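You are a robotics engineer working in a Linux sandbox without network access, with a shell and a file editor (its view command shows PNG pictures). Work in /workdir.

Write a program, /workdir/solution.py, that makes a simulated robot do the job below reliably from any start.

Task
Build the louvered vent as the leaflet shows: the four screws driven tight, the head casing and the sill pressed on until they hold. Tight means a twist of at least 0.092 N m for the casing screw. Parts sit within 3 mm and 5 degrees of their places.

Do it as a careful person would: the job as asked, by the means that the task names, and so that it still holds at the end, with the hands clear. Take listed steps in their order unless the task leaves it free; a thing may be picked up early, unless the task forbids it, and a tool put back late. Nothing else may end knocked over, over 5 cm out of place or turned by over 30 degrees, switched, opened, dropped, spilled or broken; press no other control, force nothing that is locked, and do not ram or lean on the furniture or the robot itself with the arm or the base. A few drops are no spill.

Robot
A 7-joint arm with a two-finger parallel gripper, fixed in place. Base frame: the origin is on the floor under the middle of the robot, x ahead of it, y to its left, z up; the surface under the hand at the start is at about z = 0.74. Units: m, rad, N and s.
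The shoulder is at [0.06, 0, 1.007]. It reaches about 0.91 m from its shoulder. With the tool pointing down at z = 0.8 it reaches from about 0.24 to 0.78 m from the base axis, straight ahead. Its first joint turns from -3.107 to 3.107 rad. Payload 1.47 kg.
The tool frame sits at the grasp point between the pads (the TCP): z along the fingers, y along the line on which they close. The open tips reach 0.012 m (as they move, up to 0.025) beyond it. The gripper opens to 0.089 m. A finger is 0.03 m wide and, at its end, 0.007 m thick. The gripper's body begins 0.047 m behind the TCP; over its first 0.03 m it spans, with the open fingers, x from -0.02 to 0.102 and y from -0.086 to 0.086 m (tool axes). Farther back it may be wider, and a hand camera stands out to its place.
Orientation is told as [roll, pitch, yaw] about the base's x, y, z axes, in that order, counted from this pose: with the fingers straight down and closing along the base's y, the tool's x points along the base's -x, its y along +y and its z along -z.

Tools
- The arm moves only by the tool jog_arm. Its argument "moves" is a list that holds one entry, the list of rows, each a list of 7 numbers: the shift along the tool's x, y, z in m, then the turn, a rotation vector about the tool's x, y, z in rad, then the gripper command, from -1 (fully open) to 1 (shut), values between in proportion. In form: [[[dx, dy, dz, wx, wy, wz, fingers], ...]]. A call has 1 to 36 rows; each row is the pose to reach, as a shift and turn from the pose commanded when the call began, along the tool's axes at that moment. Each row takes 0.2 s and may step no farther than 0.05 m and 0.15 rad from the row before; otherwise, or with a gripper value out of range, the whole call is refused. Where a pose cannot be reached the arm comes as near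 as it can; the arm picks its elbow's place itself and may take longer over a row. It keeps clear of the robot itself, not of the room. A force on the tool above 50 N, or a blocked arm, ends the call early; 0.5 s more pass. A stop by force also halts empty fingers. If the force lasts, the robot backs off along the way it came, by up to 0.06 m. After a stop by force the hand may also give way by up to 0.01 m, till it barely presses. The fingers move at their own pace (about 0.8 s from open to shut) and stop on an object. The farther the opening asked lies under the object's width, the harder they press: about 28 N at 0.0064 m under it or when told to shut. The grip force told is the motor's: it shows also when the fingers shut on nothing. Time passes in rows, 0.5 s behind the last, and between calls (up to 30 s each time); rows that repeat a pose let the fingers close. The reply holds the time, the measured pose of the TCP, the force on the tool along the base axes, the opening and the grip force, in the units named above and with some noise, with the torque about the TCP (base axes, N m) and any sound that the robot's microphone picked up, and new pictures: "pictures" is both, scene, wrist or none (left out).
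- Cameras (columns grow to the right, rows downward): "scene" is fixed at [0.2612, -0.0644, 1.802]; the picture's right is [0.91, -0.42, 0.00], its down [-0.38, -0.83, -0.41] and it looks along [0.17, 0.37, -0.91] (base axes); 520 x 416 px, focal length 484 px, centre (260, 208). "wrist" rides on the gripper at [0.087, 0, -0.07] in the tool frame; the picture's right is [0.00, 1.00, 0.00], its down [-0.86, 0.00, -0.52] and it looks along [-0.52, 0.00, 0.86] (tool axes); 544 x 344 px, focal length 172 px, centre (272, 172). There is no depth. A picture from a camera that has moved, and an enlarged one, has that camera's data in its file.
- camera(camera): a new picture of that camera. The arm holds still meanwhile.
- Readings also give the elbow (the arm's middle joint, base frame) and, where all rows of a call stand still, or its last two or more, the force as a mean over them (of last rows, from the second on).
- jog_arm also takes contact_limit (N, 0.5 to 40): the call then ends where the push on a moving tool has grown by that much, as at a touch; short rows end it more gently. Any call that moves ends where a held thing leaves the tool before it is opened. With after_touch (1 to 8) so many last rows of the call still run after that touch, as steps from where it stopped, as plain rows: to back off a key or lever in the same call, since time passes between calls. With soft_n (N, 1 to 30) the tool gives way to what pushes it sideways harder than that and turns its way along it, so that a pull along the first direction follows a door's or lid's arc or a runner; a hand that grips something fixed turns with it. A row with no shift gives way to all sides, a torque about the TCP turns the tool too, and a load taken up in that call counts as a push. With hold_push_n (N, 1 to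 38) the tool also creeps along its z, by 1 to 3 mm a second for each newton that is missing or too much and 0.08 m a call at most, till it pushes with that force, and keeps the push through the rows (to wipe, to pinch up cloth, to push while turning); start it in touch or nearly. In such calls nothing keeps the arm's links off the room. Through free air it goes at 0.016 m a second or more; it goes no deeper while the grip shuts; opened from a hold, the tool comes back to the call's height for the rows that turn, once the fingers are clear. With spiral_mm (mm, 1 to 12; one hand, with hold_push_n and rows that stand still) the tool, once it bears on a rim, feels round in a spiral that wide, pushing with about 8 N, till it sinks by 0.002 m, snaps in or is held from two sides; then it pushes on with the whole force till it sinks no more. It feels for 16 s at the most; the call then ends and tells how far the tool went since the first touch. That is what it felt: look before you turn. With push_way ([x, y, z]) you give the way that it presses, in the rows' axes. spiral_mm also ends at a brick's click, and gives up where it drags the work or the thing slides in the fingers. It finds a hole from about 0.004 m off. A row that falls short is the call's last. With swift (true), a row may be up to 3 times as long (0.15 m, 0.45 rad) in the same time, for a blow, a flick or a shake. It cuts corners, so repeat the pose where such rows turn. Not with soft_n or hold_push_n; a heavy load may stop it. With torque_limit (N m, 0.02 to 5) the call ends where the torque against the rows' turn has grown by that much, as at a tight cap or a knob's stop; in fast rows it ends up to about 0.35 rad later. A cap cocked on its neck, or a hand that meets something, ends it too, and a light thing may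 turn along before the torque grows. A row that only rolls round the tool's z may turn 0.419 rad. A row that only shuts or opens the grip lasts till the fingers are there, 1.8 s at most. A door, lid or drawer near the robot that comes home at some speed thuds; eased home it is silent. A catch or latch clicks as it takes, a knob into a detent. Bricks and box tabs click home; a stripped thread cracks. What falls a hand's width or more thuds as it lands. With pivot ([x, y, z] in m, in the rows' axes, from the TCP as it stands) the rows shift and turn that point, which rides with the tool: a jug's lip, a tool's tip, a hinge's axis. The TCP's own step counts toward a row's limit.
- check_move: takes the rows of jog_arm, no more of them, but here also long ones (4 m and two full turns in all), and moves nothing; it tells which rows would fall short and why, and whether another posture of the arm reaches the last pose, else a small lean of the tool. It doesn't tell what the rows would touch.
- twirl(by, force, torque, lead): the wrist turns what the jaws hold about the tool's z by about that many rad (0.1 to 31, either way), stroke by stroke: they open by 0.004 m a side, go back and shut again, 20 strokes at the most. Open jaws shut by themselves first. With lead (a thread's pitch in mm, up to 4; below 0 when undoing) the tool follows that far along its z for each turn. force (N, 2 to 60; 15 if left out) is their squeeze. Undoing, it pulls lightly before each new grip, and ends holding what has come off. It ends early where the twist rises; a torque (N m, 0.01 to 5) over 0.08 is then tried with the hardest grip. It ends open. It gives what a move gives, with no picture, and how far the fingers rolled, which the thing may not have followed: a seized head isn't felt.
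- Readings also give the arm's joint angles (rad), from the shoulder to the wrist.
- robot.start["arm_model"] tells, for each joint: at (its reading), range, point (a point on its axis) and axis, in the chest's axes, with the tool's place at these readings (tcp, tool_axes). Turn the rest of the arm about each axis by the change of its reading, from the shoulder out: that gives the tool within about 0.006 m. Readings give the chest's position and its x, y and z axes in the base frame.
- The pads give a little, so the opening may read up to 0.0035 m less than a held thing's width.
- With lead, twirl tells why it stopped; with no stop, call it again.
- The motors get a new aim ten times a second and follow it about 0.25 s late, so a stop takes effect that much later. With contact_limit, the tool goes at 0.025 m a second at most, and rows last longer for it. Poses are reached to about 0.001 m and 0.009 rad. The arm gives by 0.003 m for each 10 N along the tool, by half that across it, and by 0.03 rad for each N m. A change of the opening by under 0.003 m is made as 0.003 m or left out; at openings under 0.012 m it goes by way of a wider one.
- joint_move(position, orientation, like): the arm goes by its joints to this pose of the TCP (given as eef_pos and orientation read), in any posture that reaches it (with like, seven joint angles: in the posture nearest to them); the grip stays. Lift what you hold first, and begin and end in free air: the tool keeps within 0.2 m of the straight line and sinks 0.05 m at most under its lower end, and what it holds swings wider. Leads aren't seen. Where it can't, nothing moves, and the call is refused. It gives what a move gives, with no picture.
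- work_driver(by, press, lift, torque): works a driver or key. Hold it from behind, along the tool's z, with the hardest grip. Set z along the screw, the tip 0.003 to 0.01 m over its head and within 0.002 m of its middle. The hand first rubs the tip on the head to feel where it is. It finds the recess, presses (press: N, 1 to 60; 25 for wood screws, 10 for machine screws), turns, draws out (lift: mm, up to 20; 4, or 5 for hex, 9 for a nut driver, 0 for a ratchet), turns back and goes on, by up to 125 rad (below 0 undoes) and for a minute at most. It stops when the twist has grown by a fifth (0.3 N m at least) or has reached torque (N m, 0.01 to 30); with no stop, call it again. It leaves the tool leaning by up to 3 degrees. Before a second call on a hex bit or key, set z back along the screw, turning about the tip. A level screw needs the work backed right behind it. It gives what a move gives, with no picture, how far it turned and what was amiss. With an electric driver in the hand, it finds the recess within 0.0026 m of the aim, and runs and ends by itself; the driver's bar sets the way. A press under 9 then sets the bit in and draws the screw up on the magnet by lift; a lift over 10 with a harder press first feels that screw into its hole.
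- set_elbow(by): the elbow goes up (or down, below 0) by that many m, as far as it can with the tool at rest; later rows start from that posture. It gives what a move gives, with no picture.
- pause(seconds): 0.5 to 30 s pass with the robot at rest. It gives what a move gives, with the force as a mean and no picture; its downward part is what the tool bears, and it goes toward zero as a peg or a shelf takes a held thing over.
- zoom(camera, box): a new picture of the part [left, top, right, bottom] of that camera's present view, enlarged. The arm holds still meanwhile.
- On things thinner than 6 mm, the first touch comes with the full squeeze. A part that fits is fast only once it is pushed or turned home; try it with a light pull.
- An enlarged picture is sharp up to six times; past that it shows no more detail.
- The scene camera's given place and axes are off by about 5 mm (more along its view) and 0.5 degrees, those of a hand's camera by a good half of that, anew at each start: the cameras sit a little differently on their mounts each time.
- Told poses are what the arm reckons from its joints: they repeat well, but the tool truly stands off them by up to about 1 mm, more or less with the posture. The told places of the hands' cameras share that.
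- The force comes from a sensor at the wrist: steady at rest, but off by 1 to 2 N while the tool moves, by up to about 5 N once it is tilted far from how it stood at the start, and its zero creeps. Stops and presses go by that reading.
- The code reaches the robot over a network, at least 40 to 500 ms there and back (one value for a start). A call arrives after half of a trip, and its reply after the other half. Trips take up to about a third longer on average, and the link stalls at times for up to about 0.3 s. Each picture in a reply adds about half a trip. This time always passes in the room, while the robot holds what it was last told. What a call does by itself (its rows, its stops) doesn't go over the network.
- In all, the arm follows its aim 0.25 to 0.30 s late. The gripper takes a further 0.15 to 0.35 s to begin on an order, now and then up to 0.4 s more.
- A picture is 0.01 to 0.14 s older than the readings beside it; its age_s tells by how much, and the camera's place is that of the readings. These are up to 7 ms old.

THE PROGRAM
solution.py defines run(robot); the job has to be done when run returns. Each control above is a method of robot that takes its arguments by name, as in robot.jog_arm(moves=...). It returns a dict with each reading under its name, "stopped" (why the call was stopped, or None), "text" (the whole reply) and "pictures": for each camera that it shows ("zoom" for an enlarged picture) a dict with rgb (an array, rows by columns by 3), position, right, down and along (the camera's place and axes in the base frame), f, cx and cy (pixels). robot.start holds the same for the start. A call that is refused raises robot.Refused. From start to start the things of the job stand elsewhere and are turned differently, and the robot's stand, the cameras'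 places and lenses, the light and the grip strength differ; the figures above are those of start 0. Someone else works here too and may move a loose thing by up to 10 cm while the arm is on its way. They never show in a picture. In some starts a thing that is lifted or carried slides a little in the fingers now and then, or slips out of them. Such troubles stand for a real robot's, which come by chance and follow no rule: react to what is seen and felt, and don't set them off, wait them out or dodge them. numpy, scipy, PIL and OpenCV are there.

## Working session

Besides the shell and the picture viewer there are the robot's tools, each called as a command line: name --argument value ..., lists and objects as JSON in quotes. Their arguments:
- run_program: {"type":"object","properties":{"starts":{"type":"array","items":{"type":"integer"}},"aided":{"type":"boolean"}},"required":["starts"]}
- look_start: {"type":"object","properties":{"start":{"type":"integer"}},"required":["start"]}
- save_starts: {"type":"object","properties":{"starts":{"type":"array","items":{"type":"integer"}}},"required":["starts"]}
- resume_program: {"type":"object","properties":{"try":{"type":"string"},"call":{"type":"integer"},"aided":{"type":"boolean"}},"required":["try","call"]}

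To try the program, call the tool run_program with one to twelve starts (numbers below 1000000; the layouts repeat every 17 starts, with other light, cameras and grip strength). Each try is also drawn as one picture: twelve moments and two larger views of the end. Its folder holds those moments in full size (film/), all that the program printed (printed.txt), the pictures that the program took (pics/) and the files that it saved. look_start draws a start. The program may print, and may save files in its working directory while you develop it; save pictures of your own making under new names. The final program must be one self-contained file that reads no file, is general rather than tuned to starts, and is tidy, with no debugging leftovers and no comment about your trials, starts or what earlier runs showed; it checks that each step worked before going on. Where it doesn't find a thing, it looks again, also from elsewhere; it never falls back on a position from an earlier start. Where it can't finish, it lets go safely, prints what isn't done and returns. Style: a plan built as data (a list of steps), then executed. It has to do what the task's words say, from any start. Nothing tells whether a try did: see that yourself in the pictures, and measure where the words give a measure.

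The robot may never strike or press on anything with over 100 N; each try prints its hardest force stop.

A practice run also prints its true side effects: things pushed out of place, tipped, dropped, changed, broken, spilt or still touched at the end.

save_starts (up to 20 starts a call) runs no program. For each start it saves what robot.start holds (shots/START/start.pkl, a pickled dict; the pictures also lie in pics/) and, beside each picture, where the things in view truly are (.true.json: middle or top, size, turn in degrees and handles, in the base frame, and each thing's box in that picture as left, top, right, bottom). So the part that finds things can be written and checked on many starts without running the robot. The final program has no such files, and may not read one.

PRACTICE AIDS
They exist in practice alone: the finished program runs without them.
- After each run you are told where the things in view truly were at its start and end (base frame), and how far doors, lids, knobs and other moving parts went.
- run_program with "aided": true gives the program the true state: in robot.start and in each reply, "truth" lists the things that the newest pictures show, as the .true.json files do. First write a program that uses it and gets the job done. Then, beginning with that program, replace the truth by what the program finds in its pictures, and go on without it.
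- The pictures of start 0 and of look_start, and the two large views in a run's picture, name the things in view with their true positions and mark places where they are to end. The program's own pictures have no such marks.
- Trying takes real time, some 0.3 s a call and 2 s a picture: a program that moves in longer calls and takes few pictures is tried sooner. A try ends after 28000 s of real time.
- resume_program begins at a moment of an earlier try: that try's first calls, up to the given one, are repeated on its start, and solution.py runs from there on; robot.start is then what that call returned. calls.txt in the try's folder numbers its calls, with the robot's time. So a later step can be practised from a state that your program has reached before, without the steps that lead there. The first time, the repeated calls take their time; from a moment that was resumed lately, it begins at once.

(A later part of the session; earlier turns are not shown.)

```bash
cd /workdir/dev; ls; wc -l p*.py; cat p5_job.py
```

```text
base0.py
cal0.npy
data.py
dbg.py
dv.sh
e1.py
e10.py
e11.py
e12.py
e13.py
e14.py
e15.py
e2.py
e3.py
e4.py
e5.py
e6.py
e7.py
e8.py
e9.py
e_.py
ed.py
fl.py
kin.py
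lg.py
lib.py
mk.py
off.py
p1_core.py
p2_parts.py
p3_vision.py
p4_old.txt
p4_room.py
p5_job.py
sh.py
sl.py
t1.py
t10.py
t11.py
t12.py
t13.py
t14.py
t15.py
t16.py
t17.py
t18.py
t19.py
t2.py
t20.py
t21.py
t22.py
t23.py
t24.py
t25.py
t26.py
t27.py
t28.py
t29.py
t3.py
t30.py
t31.py
t32.py
t33.py
t34.py
t35.py
t36.py
t37.py
t38.py
t39.py
t4.py
t40.py
t41.py
t42.py
t43.py
t44.py
t45.py
t46.py
t47.py
t48.py
t49.py
t5.py
t50.py
t51.py
t52.py
t53.py
t54.py
t55.py
t56.py
t57.py
t58.py
t6.py
t7.py
t8.py
t9.py
t_bit.py
t_lean.py
t_seat.py
u.py
v.sh
vv.sh
wrap.py
x_1.py
x_a.py
x_d.py
x_j.py
x_p.py
x_room.py
x_s.py
x_v.py
   336 p1_core.py
   136 p2_parts.py
   408 p3_vision.py
   414 p4_room.py
   958 p5_job.py
  2252 total


# ---------------------------------------------------------------- the job

# Where to look for loose parts, in the frame's axes; the nearest to a part's usual side comes first.
STATIONS = np.array([(0, -190, 0), (300, -150, 0), (380, 30, 0), (-330, -100, 0)]) * MM
# The views that measure the frame: a place on it (mm), the camera's swing and slant (degrees), its distance (mm).
MEASURING_VIEWS = ((0, 0, 80, -10, 250), (-150, -40, 0, 0, 180), (-100, 0, 20, 30, 250), (0, 0, 0, 0, 170),
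                   (100, 0, -20, 30, 250), (150, -40, 0, 0, 180), (0, 0, -80, -10, 250))
# For each loose part: the search's step and least score, and the picture's half width.
SEARCH = {CASING: (3 * MM, 0.35, 0.27), SILL: (3 * MM, 0.35, 0.22), HEAD: (3 * MM, 0.35, 0.22),
          SCREW: (MM, 0.24, 0.125)}
# For each bar: how high above its foot the fingertips stay, whether it snaps on, and the places along it (mm)
# to take it, the best first.
Bar = namedtuple("Bar", "depth snaps offsets")
BARS = {CASING: Bar(MM, False, (15, 25, 5, 40, 60)),
        SILL: Bar(10 * MM, True, (10, 20, 0, 35, -15, 50, -35, 65, -50, -65)),
        HEAD: Bar(3 * MM, True, (8, 0, 20, 35, -15, 50, -35))}
# Grips on the driver that keep its bit in the camera's view: the lean (degrees), the height and the set-back (mm).
DRIVER_GRIPS = ((-30, 195, 0), (-40, 195, 0), (-20, 195, 0), (-50, 168, 8), (-60, 138, 5))
DOWN_GROOVE = unit((-1, 0, -1))
SCREW_LEAN = 55 * DEG
CORNER = 13 * MM
SWEEP_TILTS = ((0, 0), (15, 0), (30, 0), (40, 0), (0, 15), (0, -15), (20, 15), (20, -15))


SLAT_FLIPS = [Pose(SLAT.middle, turn(np.pi * axis)) @ Pose(-SLAT.middle) for axis in (0 * Z, Z, X, Y)]
SLAT_LYING = Pose((0, SLAT.height / 2, SLAT.width / 2), turn(X * np.pi / 2))
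Grip = namedtuple("Grip", "cost hand held gap width")
Grip.__doc__ = """A way to take a slat: the tool's pose in its axes before and after the jaws shut, and their openings."""


def usual_grips():
    """The ways to take a slat from the rack."""
    for (rank, lean), offset, level in product(enumerate((-20, 20, -10, 10, -30, 30, 40, 50)), (0, 25), (32, 38, 45)):
        hand = grasp((-offset * MM, 0, level * MM), (lean < 0) * np.pi, lean * DEG, SLAT.width)
        yield Grip(0.03 * rank + offset / 100 + (level - 32) / 25, hand, hand, SLAT.width + 9 * MM, SLAT.width)


def odd_grips():
    """The ways to take a slat that lies anyhow: by its edges, or by its faces, which the jaws may have to turn."""
    for offset, yaw, lean in product((0, 20, -20, 38, -38, 54, -54), (0, np.pi), (0, 20, -20, 40, -40, 60, -60)):
        cost, edge = abs(offset) / 200 + abs(lean) / 200, -CORNER * np.sign(lean)
        for level, roll in product((34, 44), (0, 20, -20, 40, -40)):
            point = np.array([offset, 0, level - abs(lean) / 6]) * MM
            held, pinch = grasp(point, yaw, lean * DEG, SLAT.width, edge), Pose((0, 0, (level + 58) / 2 * MM))
            hand = pinch @ Pose(R=turn(X * roll * DEG)) @ pinch.inv() @ held
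            yield Grip(cost + (level - 34) / 50 + abs(roll) / 80, hand, held, (16 + abs(roll) / 2) * MM, SLAT.width)
        for depth, roll in product((-4, 1), (0, 15, -15)):
            width, point = SLAT.height * np.cos(roll * DEG), np.array([offset, 0, depth - abs(roll) / 2]) * MM
            hand = SLAT_LYING.inv() @ grasp(point, yaw, lean * DEG, width, edge, roll * DEG)
            yield Grip(0.3 + cost + depth / 40 + abs(lean) / 200 + abs(roll) / 50, hand, hand, width + 9 * MM, width)


class Job(Worker):
    def __init__(self, robot):
        super().__init__(robot)
        self.tries = 0
        self.frame = self.rack = self.driver = self.driver_yaw = None
        self.sightings = []
        self.slots, self.grooves = list(range(9)), [*range(1, 9), 0]
        self.target = self.unpushed = None
        self.holes, self.heads = {}, {}
        self.groove_offsets = round_about((0, 0.4), product((0, 2.5, -2.5, 5, -5), (0.4, 1.9, -1.1, 3.4)))

    # ---- getting to know the place

    def find_frame(self):
        scene = camera_of(self.arm.robot.start["pictures"]["scene"])
        model = self.arm.model
        yaw = model.outward(scene.p + scene.z * (TABLE - scene.p[2]) / scene.z[2])
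        yaw += (0, 0.35, -0.35, 0.8, -0.8)[self.tries % 5]
        spot = self.on_table(model.shoulder) + 0.48 * heading(yaw)
        self.look_down(spot, 0.455, yaw, 8 * DEG)
        score, frame = self.eye.whole().search(FRAME.faces, spot, 0.5, 4 * MM)[0]
        if score < 0.3:
            raise Trouble("the frame is not in view")
        if frame.y @ (frame.p - model.shoulder) < 0:
            frame = frame @ Pose(R=turn(Z * np.pi))
        self.frame, self.sightings = frame, []
        self.look_down(frame @ (FRAME_HEIGHT * Z), 0.38)
        if self.sight_holes(14 * MM) < 3:
            raise Trouble("what looked like the frame has no screw holes")
        self.settle_frame()

    def sight_holes(self, reach):
        """Note where the frame's screw holes show from here. Tells how many did."""
        count = len(self.sightings)
        for hole in SCREW_HOLES - HOLE_SHADE * Z:
            view = self.eye.look(self.frame @ hole)
            pixel = view.hole(self.frame @ hole, 4.2 * MM, reach) if view.shows(self.frame @ hole) else None
            if pixel is not None:
                self.sightings.append((view, hole, pixel))
        return len(self.sightings) - count

    def settle_frame(self):
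        self.frame, miss = self.eye.calibrate(self.sightings, self.frame)
        self.table = self.frame.p[2]
        self.room.put("table", self.frame, (-2000, 2000, -2000, 2000, -500, 0))
        self.room.put("frame", self.frame, *FRAME_BOXES)
        self.room.put("leaflet", self.frame @ Pose((0, 98 * MM, 0), turn(-26.8 * DEG * X)), (-400, 190, 0, 60, 0, 300))
        self.room.put("leaflet's foot", self.frame, (-400, 190, 98, 500, 0, 10))
        return miss

    def find_driver(self):
        """Find the electric driver by the cross on its top, and the stand by the hand driver beside it."""
        spots = [self.frame @ (u * MM, v * MM, 0) for u, v in ((280, 100), (300, -50), (430, 100), (150, 150))]
        for spot in ([self.on_table(self.driver.p)] if self.driver else []) + spots:
            for _ in range(2):
                self.look_down(spot + 0.227 * Z, 0.26, slant=20 * DEG)
                view = self.eye.look(spot + 0.227 * Z, 0.14)
                score, pose = view.search(DRIVER.faces, spot, 0.14, MM)[0]
                if score < 0.26:
                    break
                pose += DRIVER_FOOT * Z
                pose, share = self.eye.look(pose @ DRIVER.corners).fit(DRIVER, pose, STANDING, 4 * MM)
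                if share > 0.6:
                    self.driver = pose
                    return self.place_stand(view)
                spot = self.on_table(pose.p)
        raise Trouble("the electric driver was not found")

    def place_stand(self, view):
        foot = self.on_table(self.driver.p)
        score, other = view.search(HAND_DRIVER_FACES, foot, 0.1, MM)[0]
        beside = other.p - foot
        if score > 0.3 and 0.06 < np.linalg.norm(beside) < 0.11:
            stand = Pose(foot, axes_from(Z, beside))
            self.room.put("stand", stand, (-55, 139, -35, 35, 0, 70))
            self.room.put("hand driver", other, (-18, 18, -18, 18, 0, 198))
        else:
            self.room.put("stand", Pose(foot, self.frame.R), (-55, 139, -90, 90, 0, 70))
            self.room.put("hand driver", Pose(foot, self.frame.R), (45, 100, -70, 70, 0, 198))
        self.room.put("driver", self.driver, DRIVER_BOX)
        self.room.drop("unseen")

    def calibrate(self):
        """Learn how the camera truly sits from the frame's screw holes, seen from several sides."""
        yaw = self.arm.model.outward(self.frame.p)
        for u, v, swing, slant, distance in MEASURING_VIEWS:
            target = self.frame @ (u * MM, v * MM, FRAME_HEIGHT)
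            self.look_down(target, distance * MM, yaw + swing * DEG, slant * DEG)
            self.sight_holes(10 * MM)
            miss = self.settle_frame()
        if len(self.sightings) < 16 or miss > 0.5 * MM:
            raise Trouble("the frame's holes could not be measured")

    def relocate_frame(self):
        """Measure the frame anew: it has some play in its fence."""
        self.sightings = []
        self.look_down(self.frame @ (FRAME_HEIGHT * Z), 0.24 + 0.04 * self.tries)
        if self.sight_holes(5 * MM) < 3:
            raise Trouble("the frame's holes are not in view")
        frame, miss = self.eye.locate(self.sightings, self.frame)
        note('   LOCATE',self.frame.local(frame.p)*1000,(frame.yaw-self.frame.yaw)/DEG,miss*1000)
        if miss > MM:
            raise Trouble("the frame's holes could not be measured")
        self.frame = frame

    def find_rack(self):
        for station in np.roll(STATIONS, 1 - self.tries, 0)[:2]:
            spot = self.frame @ station
            self.look_down(spot, 0.42)
            score, pose = self.eye.look(spot, 0.26).search(RACK.faces, spot, 0.2, 3 * MM)[0]
            if score < 0.25:
                continue
            self.look_down(pose.p + 0.06 * Z, 0.3)
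            view = self.eye.look(pose @ RACK.corners, 0.03)
            pose = view.search(RACK.faces, pose.p, 0.16, 2 * MM)[0][1]
            pose, share = view.fit(RACK, pose, FLAT, 6 * MM)
            if share > 0.3:
                self.rack = pose
                self.room.put("rack", pose, *RACK_BOXES)
                for slot in self.slots:
                    self.room.put(f"slat {slot}", self.slot_pose(slot), SLAT.box)
                return
        raise Trouble("the rack of slats was not found")

    # ---- loose parts

    def sight(self, part, spot, count):
        """Likely poses of a part on the free table round a spot, from where the camera is."""
        step, least, span = SEARCH[part]
        found = self.eye.look(spot, span).search(part.faces, spot, span, step, count, max(part.width, 0.03))
        return [pose for score, pose in found
                if score > least and self.room.clearance(pose.p + 3 * MM * Z, skip=["table", "litter"]) > 0]

    def spots_for(self, part):
        """Places where a part was seen: earlier, and then in a survey of the table."""
        leads = self.leads[part]
        if part in self.astray:
            leads.insert(0, self.astray.pop(part))
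        while leads:
            yield leads.pop(0)
        for station in STATIONS if part is CASING else np.roll(STATIONS, -1, 0):
            spot = self.frame @ station
            self.look_down(spot, 0.45)
            tiles = [(u, v, 0) for u in (-0.11, 0.11) for v in (-0.06, 0.1)] if part is SCREW else [(0, 0, 0)]
            for tile in tiles:
                for pose in self.sight(part, spot + self.frame.R @ tile, 4 if part is SCREW else 2):
                    if all(np.linalg.norm(pose.p - lead) > 0.02 for lead in leads):
                        leads.append(pose.p)
            while leads:
                yield leads.pop(0)

    def find(self, part):
        """The pose of a loose part. What lies round it is noted in self.ground."""
        self.ground = None
        for spot in self.spots_for(part):
            self.look_down(spot, 0.33)
            for pose in sorted(self.sight(part, spot, 3), key=lambda pose: np.linalg.norm(pose.p - spot) > 0.03):
                view = self.eye.look(pose @ part.corners, 0.01 + part.length / 40)
                fits = [view.fit(part, way, FLAT, 4 * MM + part.length / 40) for way in (pose, pose @ part.end_for_end)]
                pose, share = max(fits, key=lambda fit: fit[1])
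                if share > (0.5 if self.tries < 2 else 0.3):
                    known = self.room.low_boxes() + [pose @ corners for _, corners in part.pieces]
                    self.ground = Ground(self.eye.look(pose.p, Ground.SPAN), pose.p, known)
                    return pose
        raise Trouble(f"no {part.name} was found")

    def approach(self, part, pose, grip, gap):
        """Hover over a grip and look once more. Gives the part's pose and the grip as they are now."""
        self.leads[part].insert(0, self.on_table(pose.p))
        self.arm.set_gap(gap)
        self.travel(grip + 0.045 * Z)
        view = self.eye.look(pose @ part.corners)
        view.depth = self.room.depths(view, ("frame", "rack", "stand"))
        now, share = view.fit(part, pose, FLAT, 3 * MM)
        if share < 0.3:
            self.tried.append(grip)
            raise Trouble(f"the {part.name} is no longer seen where it was")
        return now, now @ pose.inv() @ grip

    def best_seat(self, part, hold, places):
        """The best of some poses for a held part, which may be rolled a little for the arm's sake; or None."""
        options = [(abs(roll) * 4, place @ Pose(R=turn(X * roll)))
                   for place in places for roll in np.array([0, 3, -3, 5, -5, 8, -8]) * DEG]
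        return best_of(options, lambda pose: self.merit(pose @ hold.inv(), part.width + 0.012, ["frame"]))

    def bar_grip(self, part, pose, places):
        """The best grip and opening for taking a casing or the sill across its width, or None."""
        def merit(option):
            worth = self.untried(option[0]) and self.merit(*option, ["table"])
            seat = worth > 0 and self.best_seat(part, option[0].inv() @ pose, places)
            return worth * (0.5 + 0.5 * self.merit(seat @ pose.inv() @ option[0], option[1], ["frame"])) if seat else 0

        bar, options = BARS[part], []
        for (rank, offset), side, (lean, high), slack in product(
                enumerate(bar.offsets), (1, -1), ((0, 0), (0, 4 * MM), (0.3, 0.3 * CORNER)), (0.016, 0.008)):
            grip = grasp(pose @ (side * offset * MM, 0, bar.depth + high), pose.yaw + (side < 0) * np.pi,
                         lean, part.width)
            options.append((0.1 * rank + 70 * high + 20 * (0.016 - slack), (grip, part.width + slack)))
        return best_of(options, merit)

    def take_bar(self, part, places):
        """Take a casing or the sill; one that leaves the fingers no room is first slid aside."""
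< truncated lines 373-769 >
...np.ptp(corners @ left) / 2 - 4 * MM
            through = Pose(middle + aside * span * left - corners.mean(0) * (1, 1, 0) - corners[:, 2].min() * Z, R)
            backs = np.arange(-10, 60, 2) * MM
            spheres = through @ hand[hand[:, 2] > 0, :3] - backs[:, None, None] * way
            apart = (np.linalg.norm(spheres[:, :, None] - body, axis=-1) - hand[hand[:, 2] > 0, 3:]).min((1, 2))
            if apart.min() < -2 * MM:
                back = backs[apart < 2 * MM].max() + 2 * MM
                for far in (0.12, 0.08, 0.05, 0.03):
                    gain = far * way @ unit(self.frame @ STATIONS[0] - middle)
                    cost = (tilt + abs(roll)) / 100 + 0.6 * abs(aside) + 0.3 * (side % 2 == 0) + 0.3 * (far < 0.04)
                    yield cost - 5 * gain * (1 - abs(aside)), (through - back * way, far * way)

    def sweep_screw(self, pose):
        """Push a screw to where it has more room, if possible toward the front of the frame."""
        def merit(option):
            start, shift = option
            worth = self.untried(start) and self.room_to_lie(pose + shift)
            for share in np.linspace(0, 1, 7):
                if worth > 0:
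                    worth = min(worth, self.merit(start + share * shift, MM, ["table"], 6 * MM))
            return worth

        start, shift = self.choose(self.sweeps(pose), "take or shift the screw", merit)
        note("   SWEEP", self.frame.R.T @ shift * 1000, self.frame.R.T @ start.z, merit((start, shift)))
        self.tried.append(start)
        self.arm.set_gap(0)
        self.travel(start + 0.015 * Z)
        self.feel(start - 3 * MM * Z, 2, 2 * MM)
        self.arm.move(self.arm.aim + MM * Z)
        self.feel(self.arm.aim + shift, 5)
        self.leads[SCREW].insert(0, self.on_table(self.arm.tool @ (finger_reach(0) * Z) + 0.02 * unit(shift)))
        self.rise(0.03)

    def insert_screw(self, screw):
        """Lower the held screw into a hole, feeling round for it, and let go."""
        hole = self.holes[screw]

        def tool_for(upright):
            return upright @ (self.hold @ SCREW_TIP).inv()

        def merit(upright):
            tool = tool_for(upright)
            return min(self.merit(pose, 0.02, ["frame"]) for pose in (tool, tool + 0.025 * Z, tool - 0.04 * tool.z))

        options = [(abs(swing) / 10, Pose(hole, axes_from(heading(self.arm.model.outward(hole) + swing), -Z)))
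                   for swing in np.arange(-6, 6) * np.pi / 6]
        upright = self.choose(options, "stand the screw", merit)
        self.travel(tool_for(upright) + 0.025 * Z)
        grid = sorted(product(range(-3, 4), range(-1, 2)), key=lambda cell: np.hypot(cell[0], 1.7 * cell[1]))
        for along, across in grid:
            goal = tool_for(upright) + 1.2 * MM * (along * upright.z + across * upright.y)
            self.glide(goal + 4 * MM * Z)
            if self.feel(goal - 7 * MM * Z, 2.5, MM) < 3 * MM:
                self.heads[screw] = hole
                self.let_go(0.02)
                self.arm.move(self.arm.aim - 0.04 * self.arm.aim.z)
                return self.room.put(f"screw {screw}", Pose(hole), (-5, 5, -5, 5, 0, 16))
            self.glide(self.arm.aim + (goal.p[2] + 4 * MM - self.arm.aim.p[2]) * Z)
        self.rise(0.03)
        raise Trouble("the screw does not go into its hole")

    def stand_screw(self, screw):
        if screw not in self.heads:
            if self.part is not SCREW:
                self.take_screw()
            self.insert_screw(screw)
        hole = self.holes[screw]
        top = hole + SCREW_STANDS * Z
        for swing, slant, least in ((0, 0, 0.6), (1, 0.15, 0.5), (-1, 0.15, 0.4)):
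            self.look_down(top, 0.2, self.arm.model.outward(top) + swing, slant)
            head, share = self.eye.look(top).fit(STANDING_HEAD, Pose(hole), (2 * MM, 2 * MM, 0, 0, 0, 0), 2 * MM)
            if share > least:
                self.heads[screw] = head.p
                return
        del self.heads[screw]
        self.room.drop(f"screw {screw}")
        self.astray[SCREW] = self.on_table(hole)
        raise Trouble("the screw does not stand in its hole")

    def take_driver(self):
        self.find_driver()
        options = []
        for side, skew, (lean, height, back) in product(range(4), (0, 5, -5, 10, -10, 15, -15), DRIVER_GRIPS):
            yaw = self.driver.yaw + (90 * side + skew) * DEG
            grip = Pose(self.driver @ (height * MM * Z) + back * MM * heading(yaw), grasp(Z, yaw, lean * DEG, 0).R)
            options.append((abs(skew) / 20 + abs(lean + 30) / 60, grip))
        grip = self.choose(options, "take the driver", lambda grip: self.untried(grip) and min(
            self.merit(grip + rise * Z, 0.07, ["driver"]) for rise in (0, 0.09)))
        self.arm.set_gap(0.07)
        self.travel(grip - 0.08 * grip.z)
        pose, share = self.eye.look(self.driver @ DRIVER.corners).fit(DRIVER, self.driver, STANDING, 4 * MM)
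        if share < 0.5 or np.linalg.norm(pose @ DRIVER.middle - self.driver @ DRIVER.middle) > 7 * MM:
            self.tried.append(grip)
            raise Trouble("the driver is no longer seen where it was")
        hold = grip.inv() @ Pose(self.driver.p, axes_from(Z, grip.x))
        if self.feel(grip) > 4 * MM or not self.shut_on(DRIVER, hold, 45 * MM, 7 * MM):
            self.glide(grip - 0.08 * grip.z)
            raise Trouble("the fingers missed the driver")
        self.driver_yaw = (grip @ hold).yaw
        self.room.drop("driver")
        self.glide(self.arm.aim + 0.09 * Z, step=0.01)

    def hover_driver(self, points, yaws, skip):
        """Bring the held driver upright over the first of some points. Gives its pose with the tip at that point."""
        def merit(yaw):
            goals = [Pose.flat(*point, yaw) @ self.hold.inv() for point in points]
            worth = min(self.merit(goal, skip=skip) for goal in goals)
            return worth * self.nearness(goals[0]) if worth > 0 else worth

        pose = Pose.flat(*points[0], self.choose(yaws, "bring the driver there", merit))
        self.travel(pose @ self.hold.inv() + 0.045 * Z)
        return pose

    def measure_bit(self, pose):
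        """Learn where the bit's tip is: its height by a light touch on a casing, the rest from a picture."""
        self.gauge(pose)
        for rise in (0.014, 0.008):
            self.rise(rise)
            driver = self.arm.tool @ self.hold
            tip, score = self.eye.look(driver.p, 0.025).point(BIT_SIDE, driver.p, 0.035, 0.008)
            note("   BIT", score, driver.local(tip) * 1000, self.hold.inv().p * 1000)
            if score > 0.5:
                pivot = driver @ (self.hold.inv().p * Z)
                self.hold = self.arm.tool.inv() @ Pose(tip, axes_from(pivot - tip, driver.x))
                return

    def run_driver(self):
        """Press the driver down, which runs it, till its clutch clicks or it sinks no more. Tells which."""
        self.arm.sounds.clear()
        still = 0
        for push in (8, 10, 10, 10, 10, 12, 12, 12):
            height = self.arm.tool.p[2]
            self.arm.bear_down(push, 9)
            self.check_hold()
            still = still + 1 if height - self.arm.tool.p[2] < 0.5 * MM else 0
            if self.arm.heard("click") or still == 3:
                break
        return self.arm.heard("click")

    def free_bit(self, unloaded, untwisted):
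        """Draw the bit out of a screw. It binds there, and would lift the frame, until push and twist are off it."""
        slack = 0.03
        for _ in range(30):
            push, twist = self.arm.force[2] - unloaded, self.arm.moment[2] - untwisted
            tip = Pose(self.arm.aim @ self.hold.p)
            note("   FREE", push, twist * 100)
            if abs(push) > 2.5:
                self.arm.move(self.arm.aim + np.clip(push / 2.2, -2, 5) * MM * Z)
            elif abs(twist) > slack:
                back = np.copysign(min(0.004 + abs(twist) / 20, 0.025), twist)
                self.arm.move(tip @ Pose(R=turn(Z * back)) @ tip.inv() @ self.arm.aim)
                slack += 0.003
            else:
                stopped = self.arm.move(self.arm.aim + 0.012 * Z, step=2 * MM, contact_limit=3 + max(push, 0))
                if not stopped and self.arm.force[2] > unloaded - 3:
                    self.arm.ease_off(0.015)
                    return self.check_hold()
                slack = 0
        raise Trouble("the bit sticks in the screw")

    def drive_screw(self, screw):
        if self.part is not DRIVER:
            self.take_driver()
        head = self.heads[screw]
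        beside = head - np.sign(SCREW_HOLES[screw, 0]) * (0.045 + 0.005 * self.tries) * self.frame.x
        yaws = [(abs(np.sin(swing)) / 8, self.frame.yaw + swing) for swing in np.arange(24) * np.pi / 12]
        pose = self.hover_driver([beside, head], yaws, ["frame", f"screw {screw}"])
        self.measure_bit(pose)
        for offset in ring(2.2 * MM, 4 if self.tries else 0):
            goal = Pose(head + offset, pose.R) @ self.hold.inv()
            self.glide(goal + (SCREW_STANDS + 8 * MM) * Z)
            unloaded, untwisted = self.arm.force[2], self.arm.moment[2]
            touch = self.feel(goal + 4 * MM * Z, 3, 2.5 * MM) + 4 * MM
            note("drive", offset, touch)
            if touch > 6 * MM or self.tries > 1:
                tight = self.run_driver()
                self.free_bit(unloaded, untwisted)
                if tight:
                    return self.room.drop(f"screw {screw}")
            self.glide(goal + (SCREW_STANDS + 8 * MM) * Z)
        raise Trouble("the screw is not tight")

    def return_driver(self):
        """Feel the held driver into its stand, and see that it stands there."""
        mouth = self.on_table(self.driver.p) + STAND_HEIGHT * Z
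        if self.part is DRIVER:
            yaws = [(abs(swing), self.driver_yaw + swing) for swing in np.arange(-2, 3) * 6 * DEG]
            goal = self.hover_driver([mouth], yaws, ["stand"]) @ self.hold.inv()
            for offset in ring((2.5 + 2.5 * (self.tries % 3)) * MM, 6 + 4 * (self.tries % 3)):
                self.glide(goal + offset + 0.03 * Z)
                if self.feel(goal + offset - (STAND_HEIGHT - DRIVER_FOOT + 3 * MM) * Z, 3) < 0.04:
                    break
                self.glide(goal + offset + 0.03 * Z)
            else:
                raise Trouble("the driver does not go into its stand")
            self.let_go(0.07)
            self.arm.move(self.arm.aim - 0.08 * self.arm.aim.z)
            self.room.put("driver", self.driver, DRIVER_BOX)
        else:
            self.find_driver()

    # ---- the sill and the head casing

    def fit_end(self, part, u, yaws):
        """Set the sill or the head casing on its pegs, at a place along the frame, and press it home."""
        places = [self.frame @ Pose.flat(u * MM, 0, FRAME_HEIGHT, yaw * DEG) for yaw in yaws]
        if part.name not in self.room.things:
            if self.part is not part:
                self.take_bar(part, places)
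            self.seat(places)
            self.room.put(part.name, places[0], part.box)
        top = self.frame @ (np.copysign(END_PEGS, u), 0, FRAME_HEIGHT + part.height)
        options = [(abs(swing) / 10, grasp(top, self.frame.yaw + np.pi / 2 + swing, 0, 0))
                   for swing in np.arange(-3, 4) * np.pi / 6]
        goal = self.choose(options, f"press the {part.name}", lambda pose: self.merit(pose, MM, ["frame", part.name]))
        self.arm.set_gap(0)
        self.travel(goal + 0.01 * Z)
        there = self.feel(goal - 8 * MM * Z, step=2 * MM) > 2 * MM
        home = there and self.push_home(24, 28, 32, 36)
        note("press", there, home, self.arm.tool.p[2] - goal.p[2])
        self.arm.ease_off(0.04)
        if not there:
            self.room.drop(part.name)
            self.astray[part] = self.on_table(top + 0.05 * unit(top - self.frame.p))
            raise Trouble(f"the {part.name} is not on the frame")
        if not home:
            raise Trouble(f"the {part.name} did not snap home")

    def stand_clear(self):
        self.look_down(self.frame.p, 0.42)

    def put_back(self):
        """Put whatever the hand holds back where it came from."""
        if self.part is DRIVER:
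            self.return_driver()
        elif self.part:
            self.leads[self.part].insert(0, self.on_table(self.source.p))
            self.lay_down(self.source, self.grip_gap + 8 * MM)

    def recover(self):
        """Ease off whatever the hand touches. A part that has failed three times is put back, to be taken anew."""
        try:
            self.arm.move(self.arm.aim + 0.02 * Z, contact_limit=10)
            self.check_hold()
            if self.tries % 3 == 2 and self.part is not SLAT:
                self.put_back()
        except (Trouble, self.arm.robot.Refused) as trouble:
            print(trouble)

    def give_up(self):
        """End with an empty hand that touches nothing."""
        with suppress(Trouble, self.arm.robot.Refused):
            self.put_back()
        with suppress(Trouble, self.arm.robot.Refused):
            if self.part:
                self.feel(self.arm.aim - (self.arm.aim.p[2] - self.table) * Z, 3)
                self.let_go(self.grip_gap + 0.012)
            self.rise(0.05)


TRIES = 8
PLAN = [
    ("find the frame", Job.find_frame),
    ("find the drivers", Job.find_driver),
    ("measure the frame", Job.calibrate),
    ("find the slats", Job.find_rack),
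    *[(f"slat {slat}", Job.fit_slat) for slat in (1, 2)],
    ("measure the frame again", Job.relocate_frame),
    *[(f"slat {slat}", Job.fit_slat) for slat in range(3, 10)],
    ("measure the frame once more", Job.relocate_frame),
    ("far side casing", Job.fit_casing, 74),
    ("check the far side casing", Job.check_casing, 74),
    ("near side casing", Job.fit_casing, -74),
    ("check the near side casing", Job.check_casing, -74),
    *[(f"stand screw {screw + 1}", Job.stand_screw, screw) for screw in range(4)],
    *[(f"drive screw {screw + 1}", Job.drive_screw, screw) for screw in range(4)],
    ("put the driver back", Job.return_driver),
    ("sill", Job.fit_end, SILL, -156, (90, -90)),
    ("head casing", Job.fit_end, HEAD, 165.2, (-90,)),
    ("stand clear", Job.stand_clear),
]


def carry_out(job, step):
    """Do one step of the plan, trying again where it fails. Tells whether it was done."""
    what, action, *arguments = step
    job.tried.clear()
    for job.tries in range(TRIES):
        job.ground = None
        try:
            action(job, *arguments)
            return True
        except (Trouble, job.arm.robot.Refused) as trouble:
            print(f"{what}: {trouble}")
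            job.recover()
    return False


def run(robot):
    job = Job(robot)
    for index, step in enumerate(PLAN):
        if not carry_out(job, step):
            job.give_up()
            print("Not done:", ", ".join(what for what, *_ in PLAN[index:]))
            return
    print("The vent is built.")
```

```bash
cd /workdir/dev; sed -n 225,440p p5_job.py
```

```text
        self.travel(grip + 0.045 * Z)
        view = self.eye.look(pose @ part.corners)
        view.depth = self.room.depths(view, ("frame", "rack", "stand"))
        now, share = view.fit(part, pose, FLAT, 3 * MM)
        if share < 0.3:
            self.tried.append(grip)
            raise Trouble(f"the {part.name} is no longer seen where it was")
        return now, now @ pose.inv() @ grip

    def best_seat(self, part, hold, places):
        """The best of some poses for a held part, which may be rolled a little for the arm's sake; or None."""
        options = [(abs(roll) * 4, place @ Pose(R=turn(X * roll)))
                   for place in places for roll in np.array([0, 3, -3, 5, -5, 8, -8]) * DEG]
        return best_of(options, lambda pose: self.merit(pose @ hold.inv(), part.width + 0.012, ["frame"]))

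    def bar_grip(self, part, pose, places):
        """The best grip and opening for taking a casing or the sill across its width, or None."""
        def merit(option):
            worth = self.untried(option[0]) and self.merit(*option, ["table"])
            seat = worth > 0 and self.best_seat(part, option[0].inv() @ pose, places)
            return worth * (0.5 + 0.5 * self.merit(seat @ pose.inv() @ option[0], option[1], ["frame"])) if seat else 0

        bar, options = BARS[part], []
        for (rank, offset), side, (lean, high), slack in product(
                enumerate(bar.offsets), (1, -1), ((0, 0), (0, 4 * MM), (0.3, 0.3 * CORNER)), (0.016, 0.008)):
            grip = grasp(pose @ (side * offset * MM, 0, bar.depth + high), pose.yaw + (side < 0) * np.pi,
                         lean, part.width)
            options.append((0.1 * rank + 70 * high + 20 * (0.016 - slack), (grip, part.width + slack)))
        return best_of(options, merit)

    def take_bar(self, part, places):
        """Take a casing or the sill; one that leaves the fingers no room is first slid aside."""
        for _ in range(3):
            pose = self.find(part)
            choice = self.bar_grip(part, pose, places)
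            if choice:
                self.pinch_bar(part, pose, *choice)
                return self.rise(0.06)
            self.slide_bar(part, pose, places)
        raise Trouble(f"the {part.name} does not come to lie where it can be taken")

    def slide_bar(self, part, pose, places):
        """Pinch a bar wherever the fingers have room, and slide it over the table to where it can be taken."""
        gap, body = part.width + 7 * MM, pose @ part.grid(6 * MM)
        options = [(abs(share) + 60 * high, grasp(pose @ (share * part.length, 0, high), pose.yaw + side, 0, part.width))
                   for share in np.linspace(-0.45, 0.45, 11) for side in (0, np.pi)
                   for high in np.linspace(BARS[part].depth, part.height - 2.5 * MM, 5)]
        grip = self.choose(options, f"take or shift the {part.name}",
                           lambda grip: self.untried(grip) and self.merit(grip, gap, ["table"], 2 * MM))
        least = np.minimum(self.room_for(body, 0), 0) - 2 * MM

        def merit(shift):
            for share in np.linspace(0.2, 1, 5):
                if (np.any(self.room_for(body + share * shift, 0) < least)
                        or self.merit(grip + share * shift, gap, ["table"]) <= 0):
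                    return -1.0
            return 1.0 if self.bar_grip(part, pose + shift, places) else 0.1

        options = [(far + abs(np.cos(swing)) / 50, far * heading(pose.yaw + swing))
                   for swing in np.arange(8) * np.pi / 4 for far in (0.015, 0.03, 0.06)]
        shift = self.choose(options, f"shift the {part.name}", merit)
        note("   SLIDE", self.frame.R.T @ shift * 1000, pose.local(grip.p) * 1000, merit(shift))
        self.pinch_bar(part, pose, grip, gap)
        self.feel(self.arm.aim + shift, 5)
        self.leads[part].insert(0, self.on_table(self.arm.tool @ self.hold.p))
        self.let_go(gap)
        self.rise(0.045)

    def pinch_bar(self, part, pose, grip, gap):
        pose, grip = self.approach(part, pose, grip, gap)
        self.glide(grip + 0.035 * Z)
        if self.feel(grip) > 3 * MM or not self.shut_on(part, self.arm.tool.inv() @ pose, part.width, 4 * MM):
            self.tried.append(grip)
            self.rise(0.05)
            raise Trouble(f"the fingers missed the {part.name}")
        self.hold.p[1] = 0
        self.leads[part].pop(0)

    def onto_pegs(self, goal):
        """Lower the held part toward a pose of the tool, feeling round for its pegs. Tells whether it is on them."""
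        unloaded = self.arm.force[2]
        short = self.feel(goal - 2 * MM * Z, step=2.5 * MM) - 2 * MM
        while short > 2.5 * MM and self.arm.force[2] < unloaded + 7:
            self.arm.move(self.arm.aim - 1.5 * MM * Z)
            self.check_hold()
            short = self.arm.tool.p[2] - goal.p[2]
        if 2.5 * MM < short < PEG_HEIGHT + 2.5 * MM:
            self.arm.bear_down(10, 3, spiral_mm=4)
            self.check_hold()
            short = self.arm.tool.p[2] - goal.p[2]
            note("   SPIRAL", short * 1000, self.frame.R.T @ (self.arm.tool.p - goal.p) * 1000)
        if not BARS[self.part].snaps:
            return short <= 2.5 * MM
        return self.arm.heard("snap") or short <= 5 * MM and (self.tries > 3 or self.push_home(24, 30))

    def push_home(self, *pushes):
        """Push down, harder each time, till a snap has been heard. Tells whether it has."""
        for push in pushes:
            self.arm.bear_down(push, 4)
            if self.arm.heard("snap"):
                return True
        return False

    def seat(self, places):
        """Set the held part onto its pegs, in one of the poses that are right for it, and let go."""
        part = self.part
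        place = self.best_seat(part, self.hold, places)
        if place is None:
            raise Trouble(f"no way to set down the {part.name}")
        self.travel(place @ self.hold.inv() + 0.04 * Z)
        self.arm.sounds.clear()
        for attempt, along in enumerate((0, 0, 4, -4)):
            if attempt == 1:
                outward = unit((place.p - self.frame.p) * (1, 1, 0))
                self.gauge(place + PEG_HEIGHT * Z + 7 * MM * place.x + 3 * MM * outward)
            goal = place @ self.hold.inv() + along * MM * place.x
            self.glide(goal + (15 * MM if attempt else PEG_HEIGHT + SLIDE) * Z)
            if self.onto_pegs(goal):
                self.arm.move(self.arm.aim + max(0, self.arm.force[2] - 6) / 3 * MM * Z)
                self.let_go(part.width + 0.012)
                return self.arm.ease_off(0.045)
            self.arm.ease_off(0.02)
        self.rise(0.03)
        raise Trouble(f"the {part.name} does not go onto its pegs")

    # ---- slats

    def slot_pose(self, slot):
        return self.rack @ Pose((0, RACK_SLOTS[slot], SLAT_FOOT))

    def slat_pose(self, groove, depth):
        """The pose of a slat whose lower edge is a depth into a groove."""
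        mouth = Pose((GROOVE_MOUTHS[groove], 0, FRAME_HEIGHT), axes_from(-DOWN_GROOVE, Y))
        return self.frame @ (mouth + depth * DOWN_GROOVE)

    def room_to_insert(self, grip, groove, depth):
        worth = 1.0
        for way in (depth, -0.045):
            if worth > 0:
                goal = self.slat_pose(groove, way) @ grip.held
                worth = min(worth, self.merit(goal, grip.width + 6 * MM, ["litter"], 2 * MM))
        return worth

    def target_for(self, grip):
        """The first empty groove to which a slat can be brought in a grip, and how deep; None if there is none."""
        targets = [(groove, depth) for groove in self.grooves for depth in (24 * MM, 18 * MM)]
        return next((target for target in targets if self.room_to_insert(grip, *target) > 0.3), None)

    def grip_slat(self, pose, grip):
        """Shut the fingers on a slat, from a little way off."""
        goal = pose @ grip.hand
        if self.feel(goal) < 4 * MM:
            hold = self.arm.tool.inv() @ goal @ grip.held.inv()
            if self.shut_on(SLAT, hold, 0.975 * grip.width, 0.075 * grip.width + 2 * MM):
                self.hold.p[1] -= (self.hold @ SLAT.middle)[1]
                return True
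        return False

    def take_slat(self):
        slot, groove = self.slots[0], self.grooves[0]
        self.target = groove, 24 * MM if 0 < groove < 8 else 18 * MM

        def merit(option):
            pose, grip = option
            worth = min(self.merit(pose @ grip.hand, grip.gap, [f"slat {slot}"], 1.5 * MM),
                        self.room_to_insert(grip, *self.target))
            return worth > 0 and worth * self.nearness(pose @ grip.hand, self.slat_pose(*self.target) @ grip.hand)

        options = [(grip.cost, (self.slot_pose(slot) @ flip, grip)) for grip in usual_grips() for flip in SLAT_FLIPS[:2]]
        pose, grip = self.choose(options, "take a slat", merit)
        self.arm.set_gap(grip.gap)
        self.travel(pose @ grip.hand + 0.045 * Z)
        self.glide(pose @ grip.hand + 0.03 * Z)
        taken = self.grip_slat(pose, grip)
        self.room.drop(f"slat {self.slots.pop(0)}")
        self.rise(0.082)
        if not taken:
            self.astray[SLAT] = self.on_table(pose.p)
            raise Trouble("the fingers missed the slat")

    def retrieve_slat(self):
        """Find a slat that went astray and take it up, unless it sits in a pair of grooves."""
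        slots = {slot: self.slot_pose(slot) for slot in range(9) if slot not in self.slots}
        grooves = [self.slat_pose(groove, depth) for groove in self.grooves for depth in (0.03, GROOVE_LENGTH)]
        for _ in range(4):
            found = self.find_astray(SLAT, ("slat", "frame's louver"), [*slots.values(), *grooves])
            for slot, pose in slots.items():
                if np.all(np.abs(pose.local(found @ SLAT.bulk) - SLAT.middle) < SLAT.half + 0.01) and self.tries % 3:
                    self.slots.insert(0, slot)
                    return self.take_slat()
            for groove in self.grooves:
                spread = np.abs(self.slat_pose(groove, 0).local(found @ SLAT.bulk))
                if np.all(spread < (0.069, 0.0065, 0.07)) and self.tries % 3:
                    self.unpushed = groove
                    return None
            if len(self.tried) < 2 and self.take_stray_slat(found):
                return None
            self.tried.clear()
            self.drag_slat(found if found.y[2] > 0 else found @ SLAT_FLIPS[1])
        raise Trouble("the slat does not come to lie where it can be taken")

    def take_stray_slat(self, found):
        """Take a slat as it lies, if possible so that it can be put in at once. Tells whether there was a way."""
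        def merit(option):
            pose, grip = option
            worth = self.untried(pose @ grip.hand) and self.room_to_take(pose @ grip.hand, grip.gap)
            return worth > 0 and worth * (1 if self.target_for(grip) else 0.4)

        with self.room.having("stray", found, SLAT.box):
            choice = best_of([(grip.cost / 2, (found @ flip, grip)) for grip in odd_grips() for flip in SLAT_FLIPS], merit)
            if choice is None:
                return False
            pose, grip = choice
            self.target, goal = self.target_for(grip), pose @ grip.hand
            note("   GRIP", grip.cost, grip.gap, self.frame.R.T @ goal.z, grip.hand.p * 1000, self.target)
            self.arm.set_gap(grip.gap)
```

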